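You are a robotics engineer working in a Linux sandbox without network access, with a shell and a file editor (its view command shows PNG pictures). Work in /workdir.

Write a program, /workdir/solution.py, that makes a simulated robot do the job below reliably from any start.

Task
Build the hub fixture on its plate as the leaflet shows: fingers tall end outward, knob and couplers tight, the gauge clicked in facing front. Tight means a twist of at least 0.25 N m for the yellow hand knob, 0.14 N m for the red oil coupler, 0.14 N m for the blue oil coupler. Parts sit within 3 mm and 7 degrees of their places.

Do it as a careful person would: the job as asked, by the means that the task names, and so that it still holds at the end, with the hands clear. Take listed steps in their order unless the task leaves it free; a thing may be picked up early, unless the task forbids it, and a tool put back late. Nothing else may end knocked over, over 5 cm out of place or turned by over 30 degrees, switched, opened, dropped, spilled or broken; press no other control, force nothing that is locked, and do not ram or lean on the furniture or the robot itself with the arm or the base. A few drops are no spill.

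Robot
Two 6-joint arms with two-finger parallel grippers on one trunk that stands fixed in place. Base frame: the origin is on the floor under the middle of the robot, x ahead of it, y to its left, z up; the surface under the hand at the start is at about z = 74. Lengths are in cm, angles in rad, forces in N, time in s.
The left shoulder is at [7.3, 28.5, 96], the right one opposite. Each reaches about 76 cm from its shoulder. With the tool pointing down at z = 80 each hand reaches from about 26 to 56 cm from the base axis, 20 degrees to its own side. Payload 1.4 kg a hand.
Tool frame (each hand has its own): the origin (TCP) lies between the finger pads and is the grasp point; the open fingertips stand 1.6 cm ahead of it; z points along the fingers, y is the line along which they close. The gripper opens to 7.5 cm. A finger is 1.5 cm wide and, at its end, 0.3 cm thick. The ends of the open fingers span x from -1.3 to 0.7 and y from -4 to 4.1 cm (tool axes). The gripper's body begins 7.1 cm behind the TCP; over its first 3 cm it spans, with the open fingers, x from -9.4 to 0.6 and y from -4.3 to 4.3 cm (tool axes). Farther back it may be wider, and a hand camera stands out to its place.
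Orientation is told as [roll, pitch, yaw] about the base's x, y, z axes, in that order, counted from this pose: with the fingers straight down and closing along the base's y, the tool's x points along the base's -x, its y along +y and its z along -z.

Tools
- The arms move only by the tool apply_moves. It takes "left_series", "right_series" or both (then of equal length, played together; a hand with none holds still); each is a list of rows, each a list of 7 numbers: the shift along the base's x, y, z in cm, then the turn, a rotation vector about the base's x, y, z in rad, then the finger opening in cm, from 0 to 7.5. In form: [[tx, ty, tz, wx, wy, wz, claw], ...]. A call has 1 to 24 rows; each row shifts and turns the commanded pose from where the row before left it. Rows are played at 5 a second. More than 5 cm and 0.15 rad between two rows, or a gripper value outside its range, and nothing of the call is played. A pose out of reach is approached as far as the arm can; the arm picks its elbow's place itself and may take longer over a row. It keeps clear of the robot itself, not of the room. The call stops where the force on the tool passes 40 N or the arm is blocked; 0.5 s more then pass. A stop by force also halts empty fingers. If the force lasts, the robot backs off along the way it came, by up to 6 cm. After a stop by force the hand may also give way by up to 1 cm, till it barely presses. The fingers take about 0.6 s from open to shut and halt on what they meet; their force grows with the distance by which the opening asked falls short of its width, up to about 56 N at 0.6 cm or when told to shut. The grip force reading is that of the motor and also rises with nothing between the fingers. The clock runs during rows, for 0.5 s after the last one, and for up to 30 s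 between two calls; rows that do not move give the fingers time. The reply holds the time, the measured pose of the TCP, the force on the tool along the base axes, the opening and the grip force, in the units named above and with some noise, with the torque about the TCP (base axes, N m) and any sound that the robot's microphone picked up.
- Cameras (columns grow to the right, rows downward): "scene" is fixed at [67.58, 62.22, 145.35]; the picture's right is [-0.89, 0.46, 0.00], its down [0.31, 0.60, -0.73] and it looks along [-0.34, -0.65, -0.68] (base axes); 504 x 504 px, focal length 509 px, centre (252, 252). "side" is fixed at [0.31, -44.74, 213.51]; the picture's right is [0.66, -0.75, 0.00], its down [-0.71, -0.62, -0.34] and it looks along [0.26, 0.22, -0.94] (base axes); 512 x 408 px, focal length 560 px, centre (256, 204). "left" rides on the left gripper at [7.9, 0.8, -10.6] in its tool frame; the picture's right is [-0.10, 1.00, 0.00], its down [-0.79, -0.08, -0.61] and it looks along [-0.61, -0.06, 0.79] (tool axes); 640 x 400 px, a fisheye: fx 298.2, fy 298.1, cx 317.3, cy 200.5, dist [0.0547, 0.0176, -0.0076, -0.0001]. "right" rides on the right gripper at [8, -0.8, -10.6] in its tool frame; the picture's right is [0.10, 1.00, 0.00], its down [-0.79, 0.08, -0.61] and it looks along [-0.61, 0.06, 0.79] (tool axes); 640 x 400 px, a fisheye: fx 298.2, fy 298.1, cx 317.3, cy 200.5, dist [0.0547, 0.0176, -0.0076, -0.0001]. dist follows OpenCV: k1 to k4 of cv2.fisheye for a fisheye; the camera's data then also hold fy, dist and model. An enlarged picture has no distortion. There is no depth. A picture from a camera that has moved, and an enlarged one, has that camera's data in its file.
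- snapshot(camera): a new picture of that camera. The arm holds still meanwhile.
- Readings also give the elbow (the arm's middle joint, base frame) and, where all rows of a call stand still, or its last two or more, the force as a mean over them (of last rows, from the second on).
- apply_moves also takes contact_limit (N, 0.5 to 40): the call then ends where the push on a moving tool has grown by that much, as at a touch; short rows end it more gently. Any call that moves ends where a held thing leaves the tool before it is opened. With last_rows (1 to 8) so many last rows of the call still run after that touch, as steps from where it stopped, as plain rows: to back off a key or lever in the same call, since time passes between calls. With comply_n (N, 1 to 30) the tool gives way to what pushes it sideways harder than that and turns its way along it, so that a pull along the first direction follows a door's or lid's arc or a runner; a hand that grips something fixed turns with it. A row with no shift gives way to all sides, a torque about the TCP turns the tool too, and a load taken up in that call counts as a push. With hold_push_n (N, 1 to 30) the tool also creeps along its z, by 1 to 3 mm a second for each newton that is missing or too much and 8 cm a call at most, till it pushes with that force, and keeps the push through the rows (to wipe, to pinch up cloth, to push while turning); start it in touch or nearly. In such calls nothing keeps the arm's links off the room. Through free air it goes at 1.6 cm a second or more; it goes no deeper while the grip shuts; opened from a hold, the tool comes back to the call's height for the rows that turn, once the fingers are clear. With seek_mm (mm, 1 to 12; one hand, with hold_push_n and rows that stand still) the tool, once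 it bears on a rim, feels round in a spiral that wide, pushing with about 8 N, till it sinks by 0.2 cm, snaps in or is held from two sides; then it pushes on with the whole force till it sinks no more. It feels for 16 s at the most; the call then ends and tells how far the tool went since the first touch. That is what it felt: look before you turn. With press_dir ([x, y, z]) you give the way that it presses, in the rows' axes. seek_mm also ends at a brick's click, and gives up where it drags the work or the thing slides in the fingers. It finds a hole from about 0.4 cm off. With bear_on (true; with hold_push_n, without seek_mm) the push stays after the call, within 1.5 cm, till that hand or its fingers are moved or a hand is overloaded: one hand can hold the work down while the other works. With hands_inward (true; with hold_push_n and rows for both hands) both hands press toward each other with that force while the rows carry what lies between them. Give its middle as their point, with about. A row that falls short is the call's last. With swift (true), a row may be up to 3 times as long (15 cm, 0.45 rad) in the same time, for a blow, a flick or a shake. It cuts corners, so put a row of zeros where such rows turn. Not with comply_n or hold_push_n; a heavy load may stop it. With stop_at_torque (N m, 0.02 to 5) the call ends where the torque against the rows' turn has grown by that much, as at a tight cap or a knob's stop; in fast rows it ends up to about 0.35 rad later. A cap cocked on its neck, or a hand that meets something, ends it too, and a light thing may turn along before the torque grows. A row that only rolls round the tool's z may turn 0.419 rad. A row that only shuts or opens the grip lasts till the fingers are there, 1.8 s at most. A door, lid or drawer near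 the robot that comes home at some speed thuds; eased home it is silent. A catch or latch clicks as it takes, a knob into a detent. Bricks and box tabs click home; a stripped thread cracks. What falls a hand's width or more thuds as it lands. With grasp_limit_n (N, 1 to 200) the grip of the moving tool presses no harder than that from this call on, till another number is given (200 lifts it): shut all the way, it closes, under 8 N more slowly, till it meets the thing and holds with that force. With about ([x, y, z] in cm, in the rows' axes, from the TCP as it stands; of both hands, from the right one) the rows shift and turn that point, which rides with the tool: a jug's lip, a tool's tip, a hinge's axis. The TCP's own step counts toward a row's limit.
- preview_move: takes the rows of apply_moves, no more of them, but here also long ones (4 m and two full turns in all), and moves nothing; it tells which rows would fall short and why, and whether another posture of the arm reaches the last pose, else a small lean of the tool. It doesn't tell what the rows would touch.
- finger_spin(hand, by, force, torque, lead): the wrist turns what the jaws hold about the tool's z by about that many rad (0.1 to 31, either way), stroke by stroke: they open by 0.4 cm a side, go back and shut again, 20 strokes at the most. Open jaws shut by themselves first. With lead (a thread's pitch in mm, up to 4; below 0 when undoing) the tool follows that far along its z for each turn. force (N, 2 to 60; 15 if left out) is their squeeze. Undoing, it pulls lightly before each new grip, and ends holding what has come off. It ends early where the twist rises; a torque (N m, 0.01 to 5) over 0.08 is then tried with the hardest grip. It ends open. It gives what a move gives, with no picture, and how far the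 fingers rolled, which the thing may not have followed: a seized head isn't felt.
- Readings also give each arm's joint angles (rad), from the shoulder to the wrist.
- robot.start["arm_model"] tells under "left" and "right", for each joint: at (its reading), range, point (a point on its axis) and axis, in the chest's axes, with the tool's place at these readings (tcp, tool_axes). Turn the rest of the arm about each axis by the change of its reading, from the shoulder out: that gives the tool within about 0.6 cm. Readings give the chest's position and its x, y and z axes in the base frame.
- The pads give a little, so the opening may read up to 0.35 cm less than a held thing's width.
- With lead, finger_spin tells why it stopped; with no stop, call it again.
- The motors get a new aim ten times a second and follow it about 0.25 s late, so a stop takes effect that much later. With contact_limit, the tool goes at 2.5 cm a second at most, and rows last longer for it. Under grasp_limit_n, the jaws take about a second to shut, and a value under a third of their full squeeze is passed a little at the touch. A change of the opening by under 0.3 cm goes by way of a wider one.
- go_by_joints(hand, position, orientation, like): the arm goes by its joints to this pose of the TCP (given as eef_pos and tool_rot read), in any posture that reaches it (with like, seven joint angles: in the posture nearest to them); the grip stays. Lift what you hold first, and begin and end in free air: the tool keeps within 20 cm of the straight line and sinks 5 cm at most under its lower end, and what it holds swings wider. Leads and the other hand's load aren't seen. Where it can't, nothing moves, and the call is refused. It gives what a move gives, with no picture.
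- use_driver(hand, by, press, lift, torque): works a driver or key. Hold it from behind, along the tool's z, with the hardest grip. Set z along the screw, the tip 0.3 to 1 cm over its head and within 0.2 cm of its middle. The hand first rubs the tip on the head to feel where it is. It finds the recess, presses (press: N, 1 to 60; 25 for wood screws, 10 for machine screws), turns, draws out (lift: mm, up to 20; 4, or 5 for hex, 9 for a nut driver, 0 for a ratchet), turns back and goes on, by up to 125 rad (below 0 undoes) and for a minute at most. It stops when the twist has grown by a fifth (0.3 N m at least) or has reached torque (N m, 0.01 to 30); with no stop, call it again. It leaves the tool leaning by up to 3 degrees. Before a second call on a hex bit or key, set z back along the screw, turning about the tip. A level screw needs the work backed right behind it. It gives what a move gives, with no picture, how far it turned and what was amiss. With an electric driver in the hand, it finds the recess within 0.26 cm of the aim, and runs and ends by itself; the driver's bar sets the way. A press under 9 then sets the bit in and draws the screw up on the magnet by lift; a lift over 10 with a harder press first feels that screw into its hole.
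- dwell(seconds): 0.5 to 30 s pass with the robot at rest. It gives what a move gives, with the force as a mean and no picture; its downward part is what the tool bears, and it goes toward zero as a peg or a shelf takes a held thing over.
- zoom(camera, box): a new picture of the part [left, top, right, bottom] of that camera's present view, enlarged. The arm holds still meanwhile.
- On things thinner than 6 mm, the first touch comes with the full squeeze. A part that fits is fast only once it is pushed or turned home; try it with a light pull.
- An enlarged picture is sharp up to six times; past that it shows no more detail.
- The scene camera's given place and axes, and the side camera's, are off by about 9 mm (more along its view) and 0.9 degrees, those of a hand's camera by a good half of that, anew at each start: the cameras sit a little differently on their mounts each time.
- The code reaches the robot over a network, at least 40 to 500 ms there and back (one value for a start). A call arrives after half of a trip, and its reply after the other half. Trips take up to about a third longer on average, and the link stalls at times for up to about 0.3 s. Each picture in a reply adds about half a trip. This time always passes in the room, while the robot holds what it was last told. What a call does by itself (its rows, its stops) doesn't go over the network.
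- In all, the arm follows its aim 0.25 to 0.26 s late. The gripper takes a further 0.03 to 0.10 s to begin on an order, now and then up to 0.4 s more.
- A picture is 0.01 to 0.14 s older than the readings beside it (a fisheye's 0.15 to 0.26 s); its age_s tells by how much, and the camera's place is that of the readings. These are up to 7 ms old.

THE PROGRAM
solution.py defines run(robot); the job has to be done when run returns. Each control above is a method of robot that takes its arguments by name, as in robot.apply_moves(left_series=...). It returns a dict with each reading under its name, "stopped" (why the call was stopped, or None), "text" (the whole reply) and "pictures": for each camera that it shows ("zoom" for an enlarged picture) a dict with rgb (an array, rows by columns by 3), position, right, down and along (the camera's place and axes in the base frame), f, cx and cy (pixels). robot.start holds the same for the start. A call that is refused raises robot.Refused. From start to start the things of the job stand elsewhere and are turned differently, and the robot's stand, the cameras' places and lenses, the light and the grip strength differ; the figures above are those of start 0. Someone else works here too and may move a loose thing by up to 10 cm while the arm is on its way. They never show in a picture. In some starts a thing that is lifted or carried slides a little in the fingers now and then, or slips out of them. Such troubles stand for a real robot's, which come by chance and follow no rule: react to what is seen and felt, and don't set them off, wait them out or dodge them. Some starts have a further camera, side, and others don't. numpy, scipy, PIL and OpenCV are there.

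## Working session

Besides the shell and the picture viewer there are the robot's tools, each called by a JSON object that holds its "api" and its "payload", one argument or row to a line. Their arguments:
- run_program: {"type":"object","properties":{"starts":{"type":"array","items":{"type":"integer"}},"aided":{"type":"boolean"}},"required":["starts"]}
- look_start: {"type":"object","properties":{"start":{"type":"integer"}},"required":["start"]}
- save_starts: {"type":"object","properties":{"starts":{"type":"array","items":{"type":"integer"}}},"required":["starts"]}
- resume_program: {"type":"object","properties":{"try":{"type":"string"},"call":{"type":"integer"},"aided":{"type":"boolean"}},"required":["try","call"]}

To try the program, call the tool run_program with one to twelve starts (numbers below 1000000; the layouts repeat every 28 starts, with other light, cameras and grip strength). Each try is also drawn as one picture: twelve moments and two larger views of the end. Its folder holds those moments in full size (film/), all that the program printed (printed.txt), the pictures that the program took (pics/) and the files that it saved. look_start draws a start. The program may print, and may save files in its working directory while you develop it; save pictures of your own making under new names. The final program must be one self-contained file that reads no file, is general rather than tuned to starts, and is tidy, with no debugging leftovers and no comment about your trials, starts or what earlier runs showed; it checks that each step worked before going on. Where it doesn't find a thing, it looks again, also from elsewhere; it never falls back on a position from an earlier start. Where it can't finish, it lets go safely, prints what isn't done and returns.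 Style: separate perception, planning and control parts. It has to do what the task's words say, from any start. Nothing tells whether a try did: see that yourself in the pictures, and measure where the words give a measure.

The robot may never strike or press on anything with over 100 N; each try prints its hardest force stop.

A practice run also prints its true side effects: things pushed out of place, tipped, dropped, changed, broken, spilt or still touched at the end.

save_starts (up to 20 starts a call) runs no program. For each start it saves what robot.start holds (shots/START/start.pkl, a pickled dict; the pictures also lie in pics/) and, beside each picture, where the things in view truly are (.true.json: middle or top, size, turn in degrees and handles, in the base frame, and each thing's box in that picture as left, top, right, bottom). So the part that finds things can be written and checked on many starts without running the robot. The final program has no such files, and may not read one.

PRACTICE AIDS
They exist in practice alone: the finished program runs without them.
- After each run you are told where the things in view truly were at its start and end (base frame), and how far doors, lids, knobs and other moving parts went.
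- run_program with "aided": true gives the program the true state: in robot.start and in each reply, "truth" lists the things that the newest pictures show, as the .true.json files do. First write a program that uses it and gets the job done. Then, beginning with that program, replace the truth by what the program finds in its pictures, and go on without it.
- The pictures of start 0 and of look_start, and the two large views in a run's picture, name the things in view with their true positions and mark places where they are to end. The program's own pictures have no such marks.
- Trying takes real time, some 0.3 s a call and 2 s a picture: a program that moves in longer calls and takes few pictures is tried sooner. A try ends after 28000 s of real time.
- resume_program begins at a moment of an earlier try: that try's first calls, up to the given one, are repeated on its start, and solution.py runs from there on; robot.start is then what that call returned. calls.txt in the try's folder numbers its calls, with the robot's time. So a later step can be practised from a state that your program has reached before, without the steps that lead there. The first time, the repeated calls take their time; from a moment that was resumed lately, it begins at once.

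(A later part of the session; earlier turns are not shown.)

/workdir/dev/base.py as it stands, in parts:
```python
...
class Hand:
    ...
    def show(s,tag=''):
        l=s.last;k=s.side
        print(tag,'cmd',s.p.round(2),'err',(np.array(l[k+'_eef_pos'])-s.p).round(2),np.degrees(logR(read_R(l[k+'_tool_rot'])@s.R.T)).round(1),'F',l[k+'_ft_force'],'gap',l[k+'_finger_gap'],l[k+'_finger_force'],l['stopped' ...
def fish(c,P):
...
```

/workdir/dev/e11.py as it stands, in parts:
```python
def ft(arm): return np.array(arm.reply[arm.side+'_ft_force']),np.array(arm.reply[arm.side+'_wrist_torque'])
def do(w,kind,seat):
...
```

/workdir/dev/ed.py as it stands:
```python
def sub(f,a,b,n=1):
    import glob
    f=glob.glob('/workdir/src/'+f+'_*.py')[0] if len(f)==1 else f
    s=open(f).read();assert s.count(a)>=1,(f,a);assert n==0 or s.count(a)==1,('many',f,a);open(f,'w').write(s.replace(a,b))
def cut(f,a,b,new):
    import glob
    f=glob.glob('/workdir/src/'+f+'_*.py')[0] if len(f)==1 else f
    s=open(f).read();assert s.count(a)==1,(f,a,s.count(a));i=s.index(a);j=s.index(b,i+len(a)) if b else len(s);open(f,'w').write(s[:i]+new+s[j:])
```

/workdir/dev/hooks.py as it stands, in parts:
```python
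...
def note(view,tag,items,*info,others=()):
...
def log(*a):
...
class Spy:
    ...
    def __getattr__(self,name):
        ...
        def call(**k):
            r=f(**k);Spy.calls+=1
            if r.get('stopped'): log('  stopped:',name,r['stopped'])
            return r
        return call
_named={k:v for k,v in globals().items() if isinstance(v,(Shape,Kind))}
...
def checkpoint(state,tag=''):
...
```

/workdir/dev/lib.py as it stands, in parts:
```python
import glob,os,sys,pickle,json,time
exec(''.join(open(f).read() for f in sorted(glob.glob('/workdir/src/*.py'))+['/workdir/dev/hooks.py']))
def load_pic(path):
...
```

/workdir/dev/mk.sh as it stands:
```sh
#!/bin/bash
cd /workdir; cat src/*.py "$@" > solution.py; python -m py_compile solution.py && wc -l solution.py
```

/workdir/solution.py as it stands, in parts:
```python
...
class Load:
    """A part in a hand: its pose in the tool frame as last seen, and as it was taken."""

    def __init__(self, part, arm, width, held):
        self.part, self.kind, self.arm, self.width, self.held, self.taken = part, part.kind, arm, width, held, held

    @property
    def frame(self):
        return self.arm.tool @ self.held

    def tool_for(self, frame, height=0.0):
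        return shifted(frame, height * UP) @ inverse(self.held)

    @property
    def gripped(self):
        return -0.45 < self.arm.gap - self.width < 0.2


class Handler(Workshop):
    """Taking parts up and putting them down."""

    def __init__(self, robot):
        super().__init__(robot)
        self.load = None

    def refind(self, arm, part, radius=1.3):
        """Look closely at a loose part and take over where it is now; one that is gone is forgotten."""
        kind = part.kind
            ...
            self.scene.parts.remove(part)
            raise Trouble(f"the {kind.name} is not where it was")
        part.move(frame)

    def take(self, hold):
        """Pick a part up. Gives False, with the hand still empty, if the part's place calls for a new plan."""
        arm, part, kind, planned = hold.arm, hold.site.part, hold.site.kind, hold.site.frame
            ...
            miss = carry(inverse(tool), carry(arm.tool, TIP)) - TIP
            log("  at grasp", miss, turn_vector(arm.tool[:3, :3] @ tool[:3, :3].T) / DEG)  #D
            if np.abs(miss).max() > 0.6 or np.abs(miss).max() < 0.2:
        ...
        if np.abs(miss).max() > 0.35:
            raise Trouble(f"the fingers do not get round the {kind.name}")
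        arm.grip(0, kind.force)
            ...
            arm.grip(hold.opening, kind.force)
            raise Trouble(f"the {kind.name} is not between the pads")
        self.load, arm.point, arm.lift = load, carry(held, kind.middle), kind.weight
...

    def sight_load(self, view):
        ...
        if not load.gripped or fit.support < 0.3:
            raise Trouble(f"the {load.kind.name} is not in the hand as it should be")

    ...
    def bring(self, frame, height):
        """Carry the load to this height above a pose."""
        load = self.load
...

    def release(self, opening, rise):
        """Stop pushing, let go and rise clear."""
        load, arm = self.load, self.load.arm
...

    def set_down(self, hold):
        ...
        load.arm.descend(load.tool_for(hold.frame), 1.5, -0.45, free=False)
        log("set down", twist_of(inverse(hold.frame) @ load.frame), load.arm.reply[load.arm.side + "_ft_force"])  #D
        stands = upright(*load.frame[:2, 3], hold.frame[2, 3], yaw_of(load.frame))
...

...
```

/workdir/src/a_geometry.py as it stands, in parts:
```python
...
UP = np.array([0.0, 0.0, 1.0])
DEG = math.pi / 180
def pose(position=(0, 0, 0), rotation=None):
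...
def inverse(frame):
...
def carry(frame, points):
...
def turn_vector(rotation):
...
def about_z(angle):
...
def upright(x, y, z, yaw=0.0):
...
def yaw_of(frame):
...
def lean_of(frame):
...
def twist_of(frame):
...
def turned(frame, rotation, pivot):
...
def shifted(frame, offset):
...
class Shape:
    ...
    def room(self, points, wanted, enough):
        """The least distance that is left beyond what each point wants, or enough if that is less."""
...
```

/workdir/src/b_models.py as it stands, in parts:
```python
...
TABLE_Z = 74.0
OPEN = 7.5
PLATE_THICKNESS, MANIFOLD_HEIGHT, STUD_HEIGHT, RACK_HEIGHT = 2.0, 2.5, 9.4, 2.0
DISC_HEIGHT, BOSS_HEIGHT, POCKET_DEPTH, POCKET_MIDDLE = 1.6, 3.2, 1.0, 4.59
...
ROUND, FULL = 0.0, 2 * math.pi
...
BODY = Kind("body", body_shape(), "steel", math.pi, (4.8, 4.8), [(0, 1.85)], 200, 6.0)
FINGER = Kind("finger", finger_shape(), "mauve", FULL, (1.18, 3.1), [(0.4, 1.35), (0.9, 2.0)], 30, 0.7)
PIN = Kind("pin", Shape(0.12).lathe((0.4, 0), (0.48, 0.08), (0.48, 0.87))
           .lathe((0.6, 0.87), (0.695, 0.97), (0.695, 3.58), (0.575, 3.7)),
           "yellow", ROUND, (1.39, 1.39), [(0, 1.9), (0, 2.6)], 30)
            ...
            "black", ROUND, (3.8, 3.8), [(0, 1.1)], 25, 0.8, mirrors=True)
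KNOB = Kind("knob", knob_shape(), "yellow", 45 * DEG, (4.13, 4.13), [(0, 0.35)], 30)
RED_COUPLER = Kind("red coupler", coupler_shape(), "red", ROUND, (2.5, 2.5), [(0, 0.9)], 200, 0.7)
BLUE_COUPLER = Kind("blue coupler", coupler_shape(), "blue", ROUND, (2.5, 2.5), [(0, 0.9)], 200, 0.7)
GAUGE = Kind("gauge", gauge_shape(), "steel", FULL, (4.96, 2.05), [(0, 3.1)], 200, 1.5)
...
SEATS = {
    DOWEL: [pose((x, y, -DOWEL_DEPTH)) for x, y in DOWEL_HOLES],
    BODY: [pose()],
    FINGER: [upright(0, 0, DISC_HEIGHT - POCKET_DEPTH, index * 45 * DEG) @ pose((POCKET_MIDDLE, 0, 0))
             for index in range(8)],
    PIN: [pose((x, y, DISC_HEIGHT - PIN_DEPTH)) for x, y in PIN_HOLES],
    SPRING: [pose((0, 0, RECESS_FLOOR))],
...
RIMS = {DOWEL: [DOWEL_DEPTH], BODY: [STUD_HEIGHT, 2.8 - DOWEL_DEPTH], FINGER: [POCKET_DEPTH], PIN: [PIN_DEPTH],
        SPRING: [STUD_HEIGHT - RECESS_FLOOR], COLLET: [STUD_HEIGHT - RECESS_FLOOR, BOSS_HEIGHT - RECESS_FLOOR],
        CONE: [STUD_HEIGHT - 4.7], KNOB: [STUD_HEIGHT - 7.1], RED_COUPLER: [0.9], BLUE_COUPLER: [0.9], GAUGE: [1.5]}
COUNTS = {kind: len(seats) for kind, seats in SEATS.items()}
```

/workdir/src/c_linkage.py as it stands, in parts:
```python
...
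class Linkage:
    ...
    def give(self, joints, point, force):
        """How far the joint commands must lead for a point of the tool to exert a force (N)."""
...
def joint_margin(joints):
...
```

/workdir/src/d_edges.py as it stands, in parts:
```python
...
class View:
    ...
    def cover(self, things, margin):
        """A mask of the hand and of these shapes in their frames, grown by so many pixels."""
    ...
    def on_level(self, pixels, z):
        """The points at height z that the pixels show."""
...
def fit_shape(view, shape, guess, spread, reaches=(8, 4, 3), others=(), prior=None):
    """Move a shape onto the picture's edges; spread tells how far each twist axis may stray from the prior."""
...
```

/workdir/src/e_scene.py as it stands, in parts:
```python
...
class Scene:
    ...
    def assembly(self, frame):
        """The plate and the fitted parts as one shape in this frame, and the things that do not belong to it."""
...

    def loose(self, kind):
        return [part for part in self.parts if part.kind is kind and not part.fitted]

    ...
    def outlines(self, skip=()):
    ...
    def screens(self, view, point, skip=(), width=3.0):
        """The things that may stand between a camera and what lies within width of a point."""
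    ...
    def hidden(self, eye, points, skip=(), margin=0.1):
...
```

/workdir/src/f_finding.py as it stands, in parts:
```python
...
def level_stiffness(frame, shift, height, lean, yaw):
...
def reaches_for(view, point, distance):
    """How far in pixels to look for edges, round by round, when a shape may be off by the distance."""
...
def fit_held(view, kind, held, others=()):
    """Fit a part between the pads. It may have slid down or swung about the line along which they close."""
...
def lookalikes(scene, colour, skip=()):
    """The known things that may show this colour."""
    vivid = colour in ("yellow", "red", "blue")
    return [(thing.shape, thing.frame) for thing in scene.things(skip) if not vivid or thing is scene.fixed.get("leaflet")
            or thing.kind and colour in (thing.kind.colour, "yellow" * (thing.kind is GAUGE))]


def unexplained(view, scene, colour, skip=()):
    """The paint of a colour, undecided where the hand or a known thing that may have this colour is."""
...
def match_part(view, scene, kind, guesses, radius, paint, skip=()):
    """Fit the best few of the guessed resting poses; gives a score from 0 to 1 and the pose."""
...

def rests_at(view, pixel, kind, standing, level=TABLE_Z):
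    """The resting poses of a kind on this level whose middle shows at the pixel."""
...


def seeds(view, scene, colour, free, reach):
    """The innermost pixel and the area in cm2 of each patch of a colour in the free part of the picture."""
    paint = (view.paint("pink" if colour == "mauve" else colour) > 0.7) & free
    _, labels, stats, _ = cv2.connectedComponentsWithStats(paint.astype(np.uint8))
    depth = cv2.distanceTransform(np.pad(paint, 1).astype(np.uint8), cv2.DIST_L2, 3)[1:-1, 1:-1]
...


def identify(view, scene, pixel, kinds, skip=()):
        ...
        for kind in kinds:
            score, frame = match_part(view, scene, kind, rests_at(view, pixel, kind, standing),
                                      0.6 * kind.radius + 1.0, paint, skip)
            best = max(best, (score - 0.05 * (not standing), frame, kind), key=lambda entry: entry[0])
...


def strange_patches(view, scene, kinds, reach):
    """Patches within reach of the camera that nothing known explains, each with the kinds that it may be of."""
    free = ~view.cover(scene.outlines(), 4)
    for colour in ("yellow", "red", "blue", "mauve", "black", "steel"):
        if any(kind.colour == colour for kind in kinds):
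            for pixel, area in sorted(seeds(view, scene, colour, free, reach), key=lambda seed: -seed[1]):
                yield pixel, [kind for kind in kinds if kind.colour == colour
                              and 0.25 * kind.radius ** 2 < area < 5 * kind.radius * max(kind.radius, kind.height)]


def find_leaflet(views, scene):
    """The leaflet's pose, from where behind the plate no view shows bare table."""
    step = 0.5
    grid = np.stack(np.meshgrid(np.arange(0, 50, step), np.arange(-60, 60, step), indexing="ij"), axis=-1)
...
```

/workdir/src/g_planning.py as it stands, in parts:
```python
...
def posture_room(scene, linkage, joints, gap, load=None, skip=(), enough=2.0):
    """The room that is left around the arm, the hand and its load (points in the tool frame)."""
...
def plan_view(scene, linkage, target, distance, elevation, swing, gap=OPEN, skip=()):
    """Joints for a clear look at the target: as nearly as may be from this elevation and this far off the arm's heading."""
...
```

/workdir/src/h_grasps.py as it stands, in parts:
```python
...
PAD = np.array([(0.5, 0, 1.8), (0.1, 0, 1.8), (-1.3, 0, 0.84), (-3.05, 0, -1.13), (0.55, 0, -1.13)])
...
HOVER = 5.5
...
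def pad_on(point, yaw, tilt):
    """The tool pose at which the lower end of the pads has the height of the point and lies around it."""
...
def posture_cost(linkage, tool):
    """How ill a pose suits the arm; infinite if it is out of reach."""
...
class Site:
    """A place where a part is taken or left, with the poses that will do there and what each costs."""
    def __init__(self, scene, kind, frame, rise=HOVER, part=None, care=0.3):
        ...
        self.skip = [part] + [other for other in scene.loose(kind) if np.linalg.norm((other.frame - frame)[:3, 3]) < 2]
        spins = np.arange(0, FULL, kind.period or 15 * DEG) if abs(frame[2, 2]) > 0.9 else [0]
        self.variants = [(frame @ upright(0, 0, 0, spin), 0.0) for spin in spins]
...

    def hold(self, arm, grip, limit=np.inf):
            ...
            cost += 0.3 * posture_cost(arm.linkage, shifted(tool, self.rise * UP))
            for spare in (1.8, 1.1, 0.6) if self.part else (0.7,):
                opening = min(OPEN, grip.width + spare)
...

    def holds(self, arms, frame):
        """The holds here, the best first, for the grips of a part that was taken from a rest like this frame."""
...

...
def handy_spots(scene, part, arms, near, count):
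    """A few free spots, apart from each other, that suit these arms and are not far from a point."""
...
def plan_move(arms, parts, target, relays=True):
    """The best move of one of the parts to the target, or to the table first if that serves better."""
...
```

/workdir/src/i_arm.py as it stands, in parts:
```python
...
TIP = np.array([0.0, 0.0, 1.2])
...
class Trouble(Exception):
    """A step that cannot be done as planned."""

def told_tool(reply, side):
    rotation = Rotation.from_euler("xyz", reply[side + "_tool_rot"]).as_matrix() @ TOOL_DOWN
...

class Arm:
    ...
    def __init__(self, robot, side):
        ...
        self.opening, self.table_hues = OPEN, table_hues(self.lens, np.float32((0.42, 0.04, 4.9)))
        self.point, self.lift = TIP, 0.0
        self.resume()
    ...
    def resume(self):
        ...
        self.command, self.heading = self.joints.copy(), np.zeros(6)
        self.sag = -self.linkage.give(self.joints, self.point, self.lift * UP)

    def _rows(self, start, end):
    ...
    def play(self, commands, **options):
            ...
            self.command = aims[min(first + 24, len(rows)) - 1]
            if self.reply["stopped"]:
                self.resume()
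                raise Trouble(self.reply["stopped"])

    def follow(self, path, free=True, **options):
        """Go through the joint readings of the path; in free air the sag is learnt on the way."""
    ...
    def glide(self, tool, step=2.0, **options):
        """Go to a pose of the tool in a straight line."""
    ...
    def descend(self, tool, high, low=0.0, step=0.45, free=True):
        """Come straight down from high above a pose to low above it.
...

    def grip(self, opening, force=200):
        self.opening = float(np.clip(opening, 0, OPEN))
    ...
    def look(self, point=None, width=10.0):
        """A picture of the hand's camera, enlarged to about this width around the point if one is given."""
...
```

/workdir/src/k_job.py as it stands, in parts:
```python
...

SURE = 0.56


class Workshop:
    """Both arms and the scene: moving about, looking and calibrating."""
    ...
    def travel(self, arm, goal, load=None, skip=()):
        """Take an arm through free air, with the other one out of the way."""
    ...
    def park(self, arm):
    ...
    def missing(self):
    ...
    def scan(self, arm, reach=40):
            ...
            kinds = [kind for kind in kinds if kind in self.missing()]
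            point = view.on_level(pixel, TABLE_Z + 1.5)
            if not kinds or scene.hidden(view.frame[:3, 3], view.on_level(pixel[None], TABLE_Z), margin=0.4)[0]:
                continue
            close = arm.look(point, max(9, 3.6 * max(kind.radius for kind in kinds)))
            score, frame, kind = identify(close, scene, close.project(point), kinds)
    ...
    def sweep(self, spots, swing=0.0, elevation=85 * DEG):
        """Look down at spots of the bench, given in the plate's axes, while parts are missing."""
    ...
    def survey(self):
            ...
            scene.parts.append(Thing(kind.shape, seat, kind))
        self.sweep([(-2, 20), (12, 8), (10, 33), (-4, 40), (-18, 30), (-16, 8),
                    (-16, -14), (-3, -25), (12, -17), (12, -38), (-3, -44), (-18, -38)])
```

View /workdir/w/a.png

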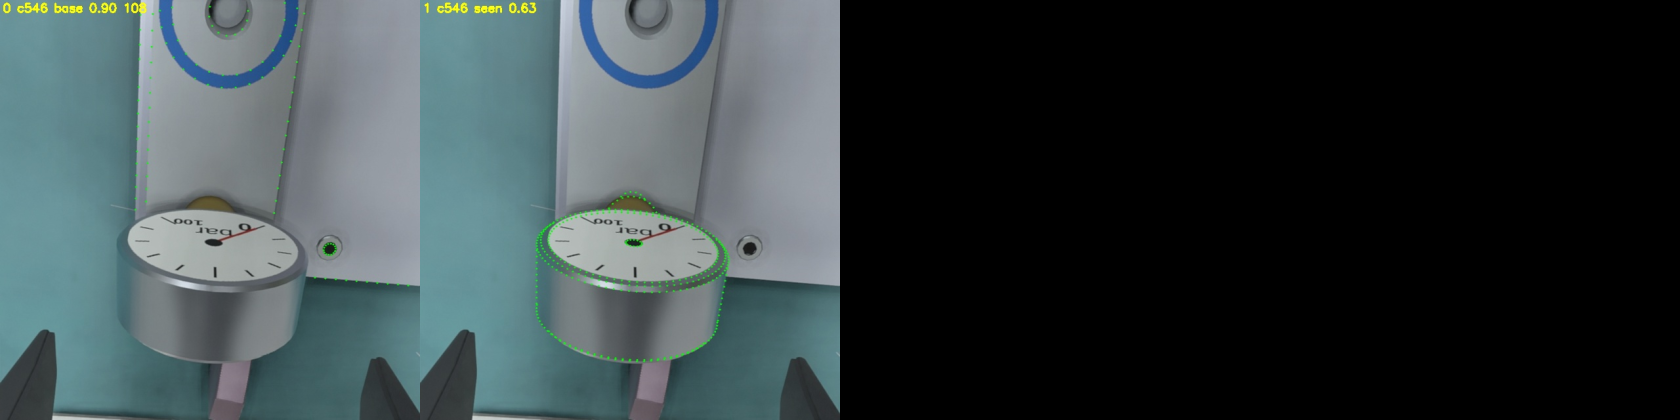

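```bash
cd /workdir && python - <<'E'
exec(open('dev/ed.py').read())
# models
sub('b','''for index in range(8)],
    PIN:''','''for index in (0, 1, 7, 2, 6, 3, 5, 4)],
    PIN:''')
sub('b','COUNTS = {','''TIGHT, PITCH = {KNOB: 0.25, RED_COUPLER: 0.14, BLUE_COUPLER: 0.14}, 0.15
COUNTS = {''')
sub('b','(4.13, 4.13), [(0, 0.35)], 30)','(4.13, 4.13), [(0, 0.35)], 200)')
# scene
sub('e','''    def loose(self, kind):''','''    def open_seats(self, kind):
        taken = [part.frame[:3, 3] for part in self.parts if part.kind is kind and part.fitted]
        return [seat for seat in self.plate @ SEATS[kind]
                if all(np.linalg.norm(seat[:3, 3] - place) > 1 for place in taken)]

    def level_at(self, view, pixel):
        """The height of the flat surface on which a part rests that shows at this pixel."""
        others = [part for part in self.parts if part.kind is not BODY] + [self.fixed["beam"], self.fixed["leaflet"]]
        for level in TABLE_Z + np.array([PLATE_THICKNESS + MANIFOLD_HEIGHT, PLATE_THICKNESS + DISC_HEIGHT, RACK_HEIGHT, 1.5]):
            below = view.on_level(pixel, level + 0.7) - 0.8 * UP
            if self.room(below[None], np.zeros(1), others) < 0:
                return level
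        return TABLE_Z

    def loose(self, kind):''')
# finding
sub('f','vivid = colour in ("yellow", "red", "blue")','vivid = colour in ("yellow", "red", "blue", "pink")')
sub('f','''or thing.kind and colour in (thing.kind.colour, "yellow" * (thing.kind is GAUGE))]''','''or thing.kind and colour in (thing.kind.colour, {GAUGE: "yellow", FINGER: "pink"}.get(thing.kind))]''')
sub('f','''    paint = (view.paint("pink" if colour == "mauve" else colour) > 0.7) & free
''','''    paint = (view.paint(colour) > 0.7) & free
''')
sub('f','''            score, frame = match_part(view, scene, kind, rests_at(view, pixel, kind, standing),
                                      0.6 * kind.radius + 1.0, paint, skip)''','''            rests = rests_at(view, pixel, kind, standing, scene.level_at(view, pixel))
            score, frame = match_part(view, scene, kind, rests, 0.6 * kind.radius + 1.0, paint, skip)''')
sub('f','standing, level=TABLE_Z)','standing, level)')
cut('f','def strange_patches(','def find_leaflet(','''def strange_patches(view, scene, kinds, reach):
    """Patches within reach of the camera that nothing known explains, each with the kinds that it may be of."""
    for colour in ("yellow", "red", "blue", "mauve", "black", "steel"):
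        telltale = "pink" if colour == "mauve" else colour
        if any(kind.colour == colour for kind in kinds):
            free = ~view.cover(lookalikes(scene, telltale), 4)
            for pixel, area in sorted(seeds(view, scene, telltale, free, reach), key=lambda seed: -seed[1]):
                if not view.cover(lookalikes(scene, telltale), 3)[int(pixel[1]), int(pixel[0])]:
                    yield pixel, [kind for kind in kinds if kind.colour == colour
                                  and 0.25 * kind.radius ** 2 < area < 5 * kind.radius * max(kind.radius, kind.height)]


''')
sub('k','''            point = view.on_level(pixel, TABLE_Z + 1.5)
            if not kinds or scene.hidden(view.frame[:3, 3], view.on_level(pixel[None], TABLE_Z), margin=0.4)[0]:
                continue
''','''            point = view.on_level(pixel, scene.level_at(view, pixel) + 1.5)
            if not kinds:
                continue
''')
cut('k','        self.sweep([(-2, 20)',None,'''        self.search()

    def search(self, near=None):
        """Look for the parts that are missing: first round a point, then all over the bench, from side after side."""
        if near is not None:
            x, y = carry(inverse(self.scene.plate), near)[:2]
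            self.sweep([(x, y), (x - 7, y + 9), (x + 7, y + 9), (x + 7, y - 9), (x - 7, y - 9)])
        for swing, elevation in ((0, 85), (50, 70), (-50, 70)):
            self.sweep(BENCH_SPOTS, swing * DEG, elevation * DEG)
        log("missing", [kind.name for kind in self.missing()])  #D


''')
sub('k','SURE = 0.56\n','''SURE = 0.56
BENCH_SPOTS = [(-2, 20), (12, 8), (10, 33), (-4, 40), (-18, 30), (-16, 8),
               (-16, -14), (-3, -25), (12, -17), (12, -38), (-3, -44), (-18, -38)]
''')
# planning
sub('h','''        spins = np.arange(0, FULL, kind.period or 15 * DEG) if''','''        self.screwed = kind in TIGHT and not part and frame[2, 3] > TABLE_Z + 1
        spins = np.arange(0, FULL, 15 * DEG if self.screwed else kind.period or 15 * DEG) if''')
sub('h','''            for spare in (1.8''','''            cost += self.turning_cost(arm.linkage, tool, grip.width) if self.screwed else 0
            for spare in (1.8''')
sub('h','''    def holds(self, arms, frame):''','''    def turning_cost(self, linkage, tool, width):
        """How ill it suits the arm to swing to and fro about the part's axis."""
        cost = 0
        for angle in (-30 * DEG, 30 * DEG):
            swung = turned(tool, about_z(angle), self.frame[:3, 3])
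            cost += 0.4 * posture_cost(linkage, swung)
            if cost < np.inf and posture_room(self.scene, linkage, linkage.joints(swung), width + 1.7,
                                              skip=self.skip, enough=0.1) < 0:
                return np.inf
        return cost

    def holds(self, arms, frame):''')
# arm
sub('i','''def told_tool(''','''class Stopped(Trouble):
    """The robot has cut a call short."""


def told_tool(''')
sub('i','raise Trouble(self.reply["stopped"])','raise Stopped(self.reply["stopped"])')
sub('i','self.point, self.lift = TIP, 0.0','self.point, self.lift, self.sag, self.sounds = TIP, 0.0, np.zeros(6), 0')
sub('i','''        self.sag = -self.linkage.give(self.joints, self.point, self.lift * UP)
''','')
sub('i','''            if self.reply["stopped"]:''','''            self.sounds += bool(self.reply.get("heard"))
            if self.reply["stopped"]:''')
sub('dev/hooks.py',"            return r\n","            if r.get('heard'): log('  heard:',r['heard'])\n            return r\n")
E
cat > src/l_handling.py <<'E'
class Load:
    """A part in a hand: its pose in the tool frame as last seen, and as it was taken."""

    def __init__(self, part, hold, held):
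        self.part, self.kind, self.arm, self.grip, self.width = part, part.kind, hold.arm, hold.grip, hold.grip.width
        self.origin, self.held, self.taken = part.frame, held, held

    @property
    def frame(self):
        return self.arm.tool @ self.held

    def tool_for(self, frame, height=0.0):
        return shifted(frame, height * UP) @ inverse(self.held)

    def height_over(self, frame):
        return self.frame[2, 3] - frame[2, 3]

    @property
    def gripped(self):
        return -0.45 < self.arm.gap - self.width < 0.2


class Handler(Workshop):
    """Taking parts up and putting them down."""

    def __init__(self, robot):
        super().__init__(robot)
        self.load, self.last_seen = None, None

    def forget(self, part):
        self.last_seen = part.middle
        self.scene.parts.remove(part)

    def refind(self, arm, part):
        """Look closely at a loose part and take over where it is now; one that is gone is forgotten."""
        kind = part.kind
        view = arm.look(part.middle, max(7, 2.8 * kind.radius))
        paint = unexplained(view, self.scene, kind.colour, [part])
        score, frame = match_part(view, self.scene, kind, [part.frame], 1.3, paint, [part])
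        note(view, "refind", [(kind.shape, frame)], score)  #D
        log("refind", kind.name, score, twist_of(inverse(part.frame) @ frame))  #D
        if score < SURE - 0.06:
            self.forget(part)
            raise Trouble(f"the {kind.name} is not where it was")
        part.move(frame)

    def take(self, hold):
        """Pick a part up. Gives False, with the hand still empty, if the part's place calls for a new plan."""
        arm, part, kind, planned = hold.arm, hold.site.part, hold.site.kind, hold.site.frame
        squared = inverse(planned) @ hold.frame
        arm.opening = hold.opening
        self.travel(arm, arm.linkage.joints(shifted(hold.frame @ hold.grip.tool, hold.site.rise * UP)))
        self.refind(arm, part)
        tool = part.frame @ squared @ hold.grip.tool
        shift, swing = np.linalg.norm(twist_of(inverse(planned) @ part.frame).reshape(2, 3), axis=1)
        if (shift > 1.0 or swing > 0.15 or joint_margin(arm.linkage.joints(tool)) < 0.02
                or hold.site.room(arm.linkage, tool, hold.opening) < -0.08):
            return False
        clear = max(1.0, part.high[2] + 0.5 - carry(tool, PAD)[:, 2].min())
        arm.glide(shifted(tool, clear * UP))
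        for high in (clear, 1.0, 1.0):
            arm.descend(tool, high, step=0.6)
            miss = carry(inverse(tool), carry(arm.tool, TIP)) - TIP
            log("  at grasp", miss, turn_vector(arm.tool[:3, :3] @ tool[:3, :3].T) / DEG)  #D
            if np.abs(miss).max() > 0.6 or np.abs(miss).max() < 0.2:
                break
        if np.abs(miss).max() > 0.35:
            raise Trouble(f"the fingers do not get round the {kind.name}")
        arm.grip(0, kind.force)
        log("gripped", kind.name, arm.gap, arm.reply[arm.side + "_finger_force"])  #D
        held = inverse(arm.tool) @ part.frame @ squared
        held[1, 3] = inverse(hold.grip.tool)[1, 3]
        load = Load(part, hold, held)
        if not load.gripped:
            arm.grip(hold.opening, kind.force)
            raise Trouble(f"the {kind.name} is not between the pads")
        self.load, arm.point, arm.lift = load, carry(held, kind.middle), kind.weight
        arm.glide(shifted(arm.tool, hold.site.rise * UP), 1.5)
        self.sight_load()
        return True

    def sight_load(self, view=None):
        """See how the load sits in the hand."""
        load = self.load
        view = view or load.arm.look(carry(load.frame, load.kind.middle), max(6, 2.8 * load.kind.radius))
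        tool = view.linkage.tool(view.joints)
        fit = fit_held(view, load.kind, load.taken, self.scene.screens(view, carry(tool, TIP), [load.part]))
        note(view, "held", [(load.kind.shape, fit.frame)], fit.support, fit.count)  #D
        log("held", fit.support, fit.count, (fit.frame - tool @ load.taken)[:3, 3], turn_vector((inverse(tool) @ fit.frame)[:3, :3] @ load.taken[:3, :3].T) / DEG, load.arm.gap)  #D
        if fit.support > 0.45:
            load.held = inverse(tool) @ fit.frame
            if np.linalg.norm((load.held - load.taken)[:3, 3]) > 0.15:
                load.taken = load.held
        load.part.move(tool @ load.held)
        if not load.gripped or fit.support < 0.3:
            raise Trouble(f"the {load.kind.name} is not in the hand as it should be")

    def bring(self, frame, height):
        """Carry the load to this height above a pose."""
        load, linkage = self.load, self.load.arm.linkage
        if (min(joint_margin(linkage.joints(load.tool_for(frame, rise))) for rise in (0, height)) < 0
                or posture_room(self.scene, linkage, linkage.joints(load.tool_for(frame)), load.width,
                                skip=[load.part], enough=0) < -0.3):
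            raise Trouble(f"the {load.kind.name} cannot be put there as it is held")
        self.travel(load.arm, linkage.joints(load.tool_for(frame, height + 1.2)),
                    carry(load.held, load.kind.skin), [load.part])
        load.arm.descend(load.tool_for(frame, height), 1.2)
        load.part.move(load.frame)

    def release(self, opening, rise):
        """Stop pushing, let go and rise clear."""
        load, arm = self.load, self.load.arm
        arm.lift = 0.0
        arm.follow([arm.joints], free=False)
        load.part.move(load.frame)
        arm.grip(opening, load.kind.force)
        self.load = None
        arm.rise(rise)

    def set_down(self, frame, opening):
        """Let the load rest in this pose on the table."""
        load = self.load
        self.bring(frame, 1.5)
        self.sight_load()
        load.arm.descend(load.tool_for(frame), 1.5, -0.5, free=False)
        log("set down", (load.frame - frame)[:3, 3], load.arm.reply[load.arm.side + "_ft_force"])  #D
        rests = shifted(frame, (load.frame - frame)[:3, 3] * (1, 1, 0))
        self.release(opening, HOVER)
        load.part.move(rests)

    def put_aside(self):
        """Put the load on a free spot of the table, upright if that can be done, else as it hangs in the hand."""
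        load, arm = self.load, self.load.arm
        grip = load.grip._replace(tool=inverse(load.held))
        for rotation in (np.eye(3), load.origin[:3, :3], load.frame[:3, :3]):
            lift = -(load.kind.shape.corners @ rotation.T)[:, 2].min() * UP
            for spot in handy_spots(self.scene, load.part, [arm], load.frame[:3, 3], 4):
                for yaw in np.array([0, 45, -45, 90, -90, 135, -135, 180]) * DEG:
                    site = Site(self.scene, load.kind, pose(spot + lift, about_z(yaw) @ rotation))
                    site.skip.append(load.part)
                    hold = site.hold(arm, grip, 4)
                    if hold:
                        return self.set_down(hold.frame, hold.opening + 0.5)
        raise Trouble(f"there is no place to put the {load.kind.name} down")

    def abandon(self):
        """Give up a load that is gone or hangs in an unknown way: let go of what is left low over the table."""
        load, arm = self.load, self.load.arm
        self.load, arm.lift = None, 0.0
        load.part.move(load.frame)
        self.forget(load.part)
        if arm.gap > 0.4:
            for spot in handy_spots(self.scene, load.part, [arm], arm.tool[:3, 3], 1):
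                heading = math.atan2(*(spot - arm.linkage.shoulder)[1::-1])
                low = pad_on(spot + 0.6 * load.kind.height * UP, heading, 15 * DEG)
                self.last_seen = spot
                self.travel(arm, arm.linkage.joints(shifted(low, HOVER * UP)))
                arm.glide(low, 1.0, free=False)
        arm.grip(min(OPEN, load.width + 1.0))

    def recover(self):
        """After trouble: get the hand clear, put down what it still holds, and look for what has gone astray."""
        load = self.load
        if load:
            try:
                load.arm.lift = load.kind.weight
                load.arm.grip(0, load.kind.force)
                if load.gripped:
                    load.arm.rise(self.clearance(load))
                    self.sight_load()
                    self.put_aside()
            except Trouble as trouble:
                log("!! while putting aside:", trouble)  #D
            if self.load:
                self.abandon()
        if self.busy:
            self.busy.rise(max(2.0, TABLE_Z + 14 - self.busy.tool[2, 3]))
        near, self.last_seen = self.last_seen, None
        if near is not None:
            self.search(near)

    def clearance(self, load):
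        """How far the load must rise to come free of the fixture."""
        on_stud = np.linalg.norm((load.frame - self.scene.plate)[:2, 3]) < 1.5
        return max(2.5, on_stud * (STUD_HEIGHT + 1.5 - load.height_over(self.scene.plate)))


E
cat > src/m_screwing.py <<'E'
class Wrench:
    """Turns a part in the hand about its upright axis, stroke by stroke."""

    STEP = 7.5 * DEG

    def __init__(self, scene, load, seat):
        self.load, self.arm, self.seat, self.tool = load, load.arm, seat, load.tool_for(seat)
        self.opening, self.needed = min(OPEN, load.width + 1.7), TIGHT[load.kind]
        self.height, self.angle, self.idle = load.height_over(seat), 0.0, [0.06]
        back, forth = (self._reach(scene, sign) for sign in (1, -1))
        steps = min(20, back + forth)
        steps -= steps % 6 if load.kind.period and steps >= 6 else 0
        self.last = -self.STEP * round(steps * forth / max(1, back + forth))
        self.first = self.last + self.STEP * steps
        log("span", self.first / DEG, self.last / DEG)  #D

    def _joints(self, angle, height):
        return self.arm.linkage.joints(shifted(turned(self.tool, about_z(angle), self.seat[:3, 3]), height * UP))

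    def _reach(self, scene, sign):
        """For how many steps the open hand can swing this way."""
        for steps, height in itertools.product(range(1, 21), (self.height, -0.2)):
            joints = self._joints(sign * steps * self.STEP, height)
            if joint_margin(joints) < 0.06 or posture_room(scene, self.arm.linkage, joints, self.opening,
                                                           skip=[self.load.part], enough=0.1) < 0:
                return steps - 1
        return 20

    def swing(self, angle, push=0.0, free=False, **options):
        angles = np.linspace(self.angle, angle, 1 + max(1, round(abs(angle - self.angle) / self.STEP)))[1:]
        try:
            self.arm.follow([self._joints(each, self.height - push) for each in angles], free=free, **options)
        finally:
            self.angle = yaw_of(self.arm.tool @ inverse(self.tool))

    def catch(self):
        """Start the thread and try it with a light pull; gives whether it holds."""
        self.swing(min(self.first, self.last + 75 * DEG), 0.6)
        self.swing(self.last, 0.7)
        self.height = min(self.height, self.load.height_over(self.seat))
        self.swing(self.last, -1.4)
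        risen = self.load.height_over(self.seat) - self.height
        log("catch", self.height, risen, self.arm.reply[self.arm.side + "_ft_force"])  #D
        self.swing(self.last if risen < 0.65 else 0.0, 0 if risen < 0.65 else -1.4)
        return risen < 0.65

    def regrip(self):
        self.arm.lift = 0.0
        self.arm.grip(self.opening)
        self.swing(self.first, free=True)
        self.arm.grip(0)
        if not self.load.gripped:
            raise Trouble(f"the pads do not find the {self.load.kind.name}")

    @property
    def twist(self):
        """The torque that the part bears, less what the joints' friction adds to the reading."""
        return self.arm.torque - np.median(self.idle)

    def stroke(self):
        """Turn as far as the hand can; gives whether the part has begun to resist."""
        start, resists = self.angle, False
        try:
            self.swing(self.last, 0.3, stop_at_torque=self.needed + 0.1)
            resists = self.twist > self.needed
            self.idle += [] if resists else [self.arm.torque]
        except Stopped:
            resists = True
        self.height = max(0.0, self.height - PITCH * (start - self.angle) / FULL)
        log("stroke", self.angle / DEG, self.height, (self.load.frame - self.seat)[:3, 3], self.arm.torque, self.arm.gap)  #D
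        return resists

    def tighten(self):
        """Go on in small steps until the twist is well over what is needed or the pads slip; gives the twist."""
        twists = []
        if self.angle < self.last + 20 * DEG:
            self.regrip()
        for aim in np.arange(self.angle - 4 * DEG, self.last, -4 * DEG)[:10]:
            self.swing(aim)
            twists.append(self.twist)
            if len(twists) > 1 and min(twists[-2:]) > 1.4 * self.needed + 0.08:
                break
            if len(twists) > 3 and max(twists[-2:]) < 0.6 * self.needed:
                break
        log("tighten", np.array(twists), np.median(self.idle))  #D
        return max(map(min, twists, twists[1:]), default=0.0)

    def run_home(self):
        """Screw the part down and tighten it; gives the twist that it has borne."""
        for _ in range(math.ceil(FULL * (self.height / PITCH + 4) / max(self.first - self.last, self.STEP))):
            self.regrip()
            twist = self.tighten() if self.stroke() else 0.0
            if twist > 1.25 * self.needed + 0.04:
                return twist
        raise Trouble(f"the {self.load.kind.name} does not come tight")


class Fitter(Handler):
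    """Putting parts into their seats and seeing that they sit."""

    def sight_fixture(self, view, point):
        """The small motion that takes the fixture, near a point, to where this picture shows it."""
        frame = pose(point)
        shape, others = self.scene.assembly(frame)
        fit = fit_shape(view, shape, frame, [0.2, 0.2, 0.15, 0.004, 0.004, 0.005], reaches_for(view, point, 0.6), others)
        note(view, "base", [(shape, fit.frame)], fit.support, fit.count, others=others)  #D
        log("base", fit.support, fit.count, twist_of(inverse(frame) @ fit.frame))  #D
        return fit.frame @ inverse(frame) if fit.support > 0.4 else np.eye(4)

    def line_up(self, hold):
        """Bring the load over its seat; gives the seat as the camera sees it from there."""
        load, rim = self.load, RIMS[self.load.kind][0]
        self.bring(hold.frame, rim + 1.3)
        view = load.arm.look(carry(hold.frame, (0, 0, rim + 1.0)), max(13, 3.5 * load.kind.radius))
        self.sight_load(view)
        return self.sight_fixture(view, carry(hold.frame, (0, 0, rim))) @ hold.frame

    def stir(self, seat, height, radius, spin):
        """Rub the load round on what it rests on, aiming at this height above the seat."""
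        load, shares = self.load, np.linspace(0, 1, 17)[1:]
        frames = [seat @ upright(size * radius * math.cos(angle), size * radius * math.sin(angle), 0,
                                 size * spin * math.sin(1.5 * angle))
                  for size, angle in zip(np.minimum(1, 1.3 * np.sin(math.pi * shares)), 2 * FULL * shares)]
        load.arm.follow([load.arm.linkage.joints(load.tool_for(frame, height)) for frame in frames], free=False)

    def enter(self, seat, rim, attempts):
        """Come down on a rim this high above the seat, farther out with each attempt; gives whether the load passes."""
        load, arm, bias = self.load, self.load.arm, np.zeros(3)
        if load.height_over(seat) > rim + 2:
            arm.glide(load.tool_for(seat, rim + 0.7), 0.8, free=False)
        for attempt in attempts:
            angle, radius = 2.4 * attempt, 0.07 * math.sqrt(max(0, attempt - 1))
            aim = np.array([radius * math.cos(angle), radius * math.sin(angle), 0])
            arm.descend(load.tool_for(shifted(seat, aim + bias)), rim + 0.7, rim - 0.8, free=False)
            miss = (load.frame - seat)[:3, 3]
            log("  dab", rim, aim[:2], miss - rim * UP, twist_of(inverse(seat) @ load.frame)[3:] / DEG, arm.reply[arm.side + "_ft_force"])  #D
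            if miss[2] > rim + 0.6:
                return False
            if miss[2] > rim - 0.42:
                bias -= 0.6 * (miss - aim) * (1, 1, 0)
                self.stir(shifted(seat, aim + bias), rim - 0.8, 0.25, 2.5 * DEG * (load.kind.period > 1))
                log("  stir", rim, aim[:2], (load.frame - seat)[:3, 3] - rim * UP, twist_of(inverse(seat) @ load.frame)[3:] / DEG, arm.reply[arm.side + "_ft_force"])  #D
            if load.height_over(seat) < rim - 0.42:
                return True
        return False

    def bottom_out(self, seat):
        """Push the load down lightly, wiggling it if it sticks; gives whether it has reached the seat."""
        load = self.load
        load.arm.glide(load.tool_for(seat, -0.7), 0.4, free=False)
        for depth in (1.0, 1.6):
            if load.height_over(seat) > 0.3:
                self.stir(seat, -depth, 0.2, 1.5 * DEG)
        log("after", twist_of(inverse(seat) @ load.frame), load.arm.reply[load.arm.side + "_ft_force"])  #D
        return load.height_over(seat) < 0.45

    def click_in(self, seat):
        """Press the load home until it is heard to latch, and try it with a light pull."""
        load, arm = self.load, self.load.arm
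        for push in (7, 14, 22):
            arm.lift = -push
            arm.glide(load.tool_for(seat), free=False)
            if arm.sounds:
                break
        home = load.height_over(seat)
        for arm.lift in (0.0, load.kind.weight + 4):
            arm.glide(load.tool_for(seat), free=False)
        log("click", push, arm.sounds, home, load.height_over(seat), arm.reply[arm.side + "_ft_force"])  #D
        arm.lift = load.kind.weight
        return load.height_over(seat) < home + 0.03 * push + 0.5

    def insert(self, hold):
        """Lower the load into its seat and let go of it."""
        load = self.load
        for round_ in range(3):
            seat, load.arm.sounds = self.line_up(hold), 0
            if (all(self.enter(seat, rim, range(4 * round_, 4 * round_ + 4)) for rim in RIMS[load.kind])
                    and self.bottom_out(seat) and (load.kind is not GAUGE or self.click_in(seat))):
                return self.release(hold.opening, hold.site.rise)
            load.arm.rise(self.clearance(load))
        raise Trouble(f"the {load.kind.name} does not go in")

    def screw_in(self, hold):
        """Start the load on its thread, screw it down and tighten it."""
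        load, arm = self.load, self.load.arm
        for round_ in range(5):
            seat = self.line_up(hold)
            self.enter(seat, RIMS[load.kind][0], range(2 * round_, 2 * round_ + 2))
            arm.glide(load.tool_for(seat), 0.4, free=False)
            wrench = Wrench(self.scene, load, seat)
            if wrench.catch():
                self.load = None
                load.part.move(hold.site.frame)
                twist = wrench.run_home()
                print(f"{load.kind.name} tightened to {twist:.2f} N m")
                arm.grip(wrench.opening)
                return arm.rise(hold.site.rise)
            arm.rise(self.clearance(load))
        raise Trouble(f"the thread of the {load.kind.name} does not catch")

    def seen_at(self, arm, part):
        """How a part that should be in its seat appears from where the arm stands: its support and its offset."""
        kind, others = part.kind, self.scene.outlines([part, self.scene.fixed["beam"]])
        view = arm.look(part.middle, max(12, 3 * kind.radius))
        seat = self.sight_fixture(view, part.middle) @ part.frame
        spin = 0.3 if kind is KNOB else 0.02
        fit = fit_shape(view, kind.shape, seat, level_stiffness(seat, 0.04, 0.3, 0.02, spin),
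                        reaches_for(view, part.middle, 0.6), others)
        note(view, "seated", [(kind.shape, fit.frame)], fit.support, fit.count, others=others)  #D
        log("seated", kind.name, fit.support, fit.count, twist_of(inverse(seat) @ fit.frame))  #D
        return fit.support * (fit.count > 20), inverse(seat) @ fit.frame

    def check(self, arm, part):
        """Make sure that a part sits in its seat, from other sides too if in doubt; else it is loose or lost again."""
        best = (0.0, None)
        for swing in (None, 0, 60 * DEG, -60 * DEG):
            if swing is not None:
                joints = plan_view(self.scene, arm.linkage, carry(part.frame, (0, 0, part.kind.height)), 20, 60 * DEG,
                                   swing, skip=[part])
                if joints is None:
                    continue
                self.travel(arm, joints)
            support, offset = self.seen_at(arm, part)
            if support > 0.5 and np.linalg.norm(offset[:3, 3]) < 0.28 and lean_of(offset) < 4 * DEG:
                part.fitted = True
                return
            best = max(best, (support, offset), key=lambda entry: entry[0])
        if best[0] > 0.55:
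            part.move(part.frame @ best[1])
        else:
            self.forget(part)
        raise Trouble(f"the {part.kind.name} does not sit in its place")


E
cat > src/n_run.py <<'E'
class Builder(Fitter):
    """Goes through the leaflet's steps in their order."""

    def plan(self, kind):
        """The next move for a part of this kind, and the seat that it is meant for."""
        for seat in self.scene.open_seats(kind):
            target = Site(self.scene, kind, seat, max(4, RIMS[kind][0] + 2.5), care=1.0)
            move = plan_move(self.arms, self.scene.loose(kind), target)
            if move.take:
                return move, target
        for part in self.scene.loose(kind):
            self.forget(part)
        raise Trouble(f"no way is found to bring a {kind.name} to its place")

    def advance(self, kind):
        """Bring one part of this kind to its seat, or to a spot from where that can be done."""
        if not self.scene.loose(kind):
            self.search()
            if not self.scene.loose(kind):
                raise Trouble(f"no {kind.name} is to be found")
        move, target = self.plan(kind)
        arm, part = move.take.arm, move.take.site.part
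        log("== plan", kind.name, move.cost, arm.side, move.take.opening, "tilt", math.acos(min(1, -(move.leave.frame @ move.leave.grip.tool)[2, 2])) / DEG, move.take.grip.cost, "direct" if move.leave.site is target else "relay", part.frame[:3, 3], lean_of(part.frame) / DEG)  #D
        if not self.take(move.take):
            return
        if move.leave.site is not target:
            return self.set_down(move.leave.frame, move.leave.opening)
        (self.screw_in if kind in TIGHT else self.insert)(move.leave)
        part.move(target.frame)
        self.check(arm, part)

    def step(self, kind):
        """Fit all parts of a kind, getting over troubles as long as they are not too many."""
        troubled = False
        for _ in range(10 + 4 * COUNTS[kind]):
            try:
                if troubled:
                    self.recover()
                troubled = False
                if not self.scene.open_seats(kind):
                    return
                checkpoint(self)  #D
                self.advance(kind)
            except Trouble as trouble:
                print(f"{kind.name}: {trouble}")
                log("!!", trouble)  #D
                troubled = True
        if self.scene.open_seats(kind):
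            raise Trouble(f"giving up on the {kind.name}")

    def build(self):
        self.survey()
        for kind in SEATS:
            self.step(kind)

    def withdraw(self):
        """Leave nothing in the hands and take both arms away from the work."""
        if self.load:
            self.last_seen = None
            self.recover()
        for arm in sorted(self.arms, key=lambda arm: arm is not self.busy):
            self.park(arm)

    def undone(self):
        if "plate" not in self.scene.fixed:
            return [kind.name for kind in SEATS]
        return [f"{len(self.scene.open_seats(kind))} x {kind.name}" for kind in SEATS if self.scene.open_seats(kind)]


def run(robot):
    Spy.robot, robot = robot, Spy()  #D
    builder = Builder(robot)
    for stage in (builder.build, builder.withdraw):
        try:
            stage()
        except (Trouble, robot.Refused) as trouble:
            print(trouble)
    undone = builder.undone()
    print("not done: " + ", ".join(undone) if undone else "the fixture is built")
E
python - <<'E'
exec(open('/workdir/dev/ed.py').read())
sub('i','''    def grip(self, opening''','''    def rise(self, height):
        """Go straight up, as far as the arm's reach lets it."""
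        path = [self.linkage.joints(shifted(self.tool, up * UP)) for up in np.linspace(0, height, 1 + math.ceil(height))[1:]]
        least = min(0.0, joint_margin(self.joints) - 0.02)
        path = list(itertools.takewhile(lambda joints: joint_margin(joints) > least, path))
        if path:
            self.follow(path)

    def grip(self, opening''')
E
dev/mk.sh dev/hooks.py
cat > dev/sum.py <<'E'
# sum.py prefix: short digest of the logs of the runs with that prefix
import sys,glob,re,os
for run in sorted(glob.glob('/workdir/runs/'+sys.argv[1]+'*')):
    if not os.path.exists(run+'/log.txt'): continue
    L=open(run+'/log.txt').read().split('\n');out=[];cur=''
    for l in L:
        c=l.split(']')[0][1:];r=l[len(c)+3:]
        if r.startswith('== plan'):
            m=re.match(r'== plan (\D+) ([\d.]+) (\w)\w+ .* tilt ([\d.]+) .*(direct|relay)',r);cur=f" |{c} {m[1][:3]}{m[3].upper()}{float(m[4]):.0f}{'>' if m[5]=='relay' else ''}:";out.append(cur)
        elif r.startswith('  dab'): out.append('d')
        elif r.startswith('  stir'): out.append('s')
        elif r.startswith('catch'): out.append('c')
        elif r.startswith('tighten'): out.append('T')
        elif r.startswith('seated'): out.append('v')
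        elif r.startswith('!!'): out.append(f' <<{c} {r[3:60]}>>')
        elif r.startswith('  heard'): out.append(f' ({r[9:40]})')
        elif r.startswith('missing') and '[]' not in r: out.append(f' <<{c} {r}>>')
    print(os.path.basename(run),''.join(out));print('   ',open(run+'/printed.txt').read().strip().split('\n')[-1][:150],L[-2].split(']')[0]+']')
E
```

```text
2214 solution.py
```

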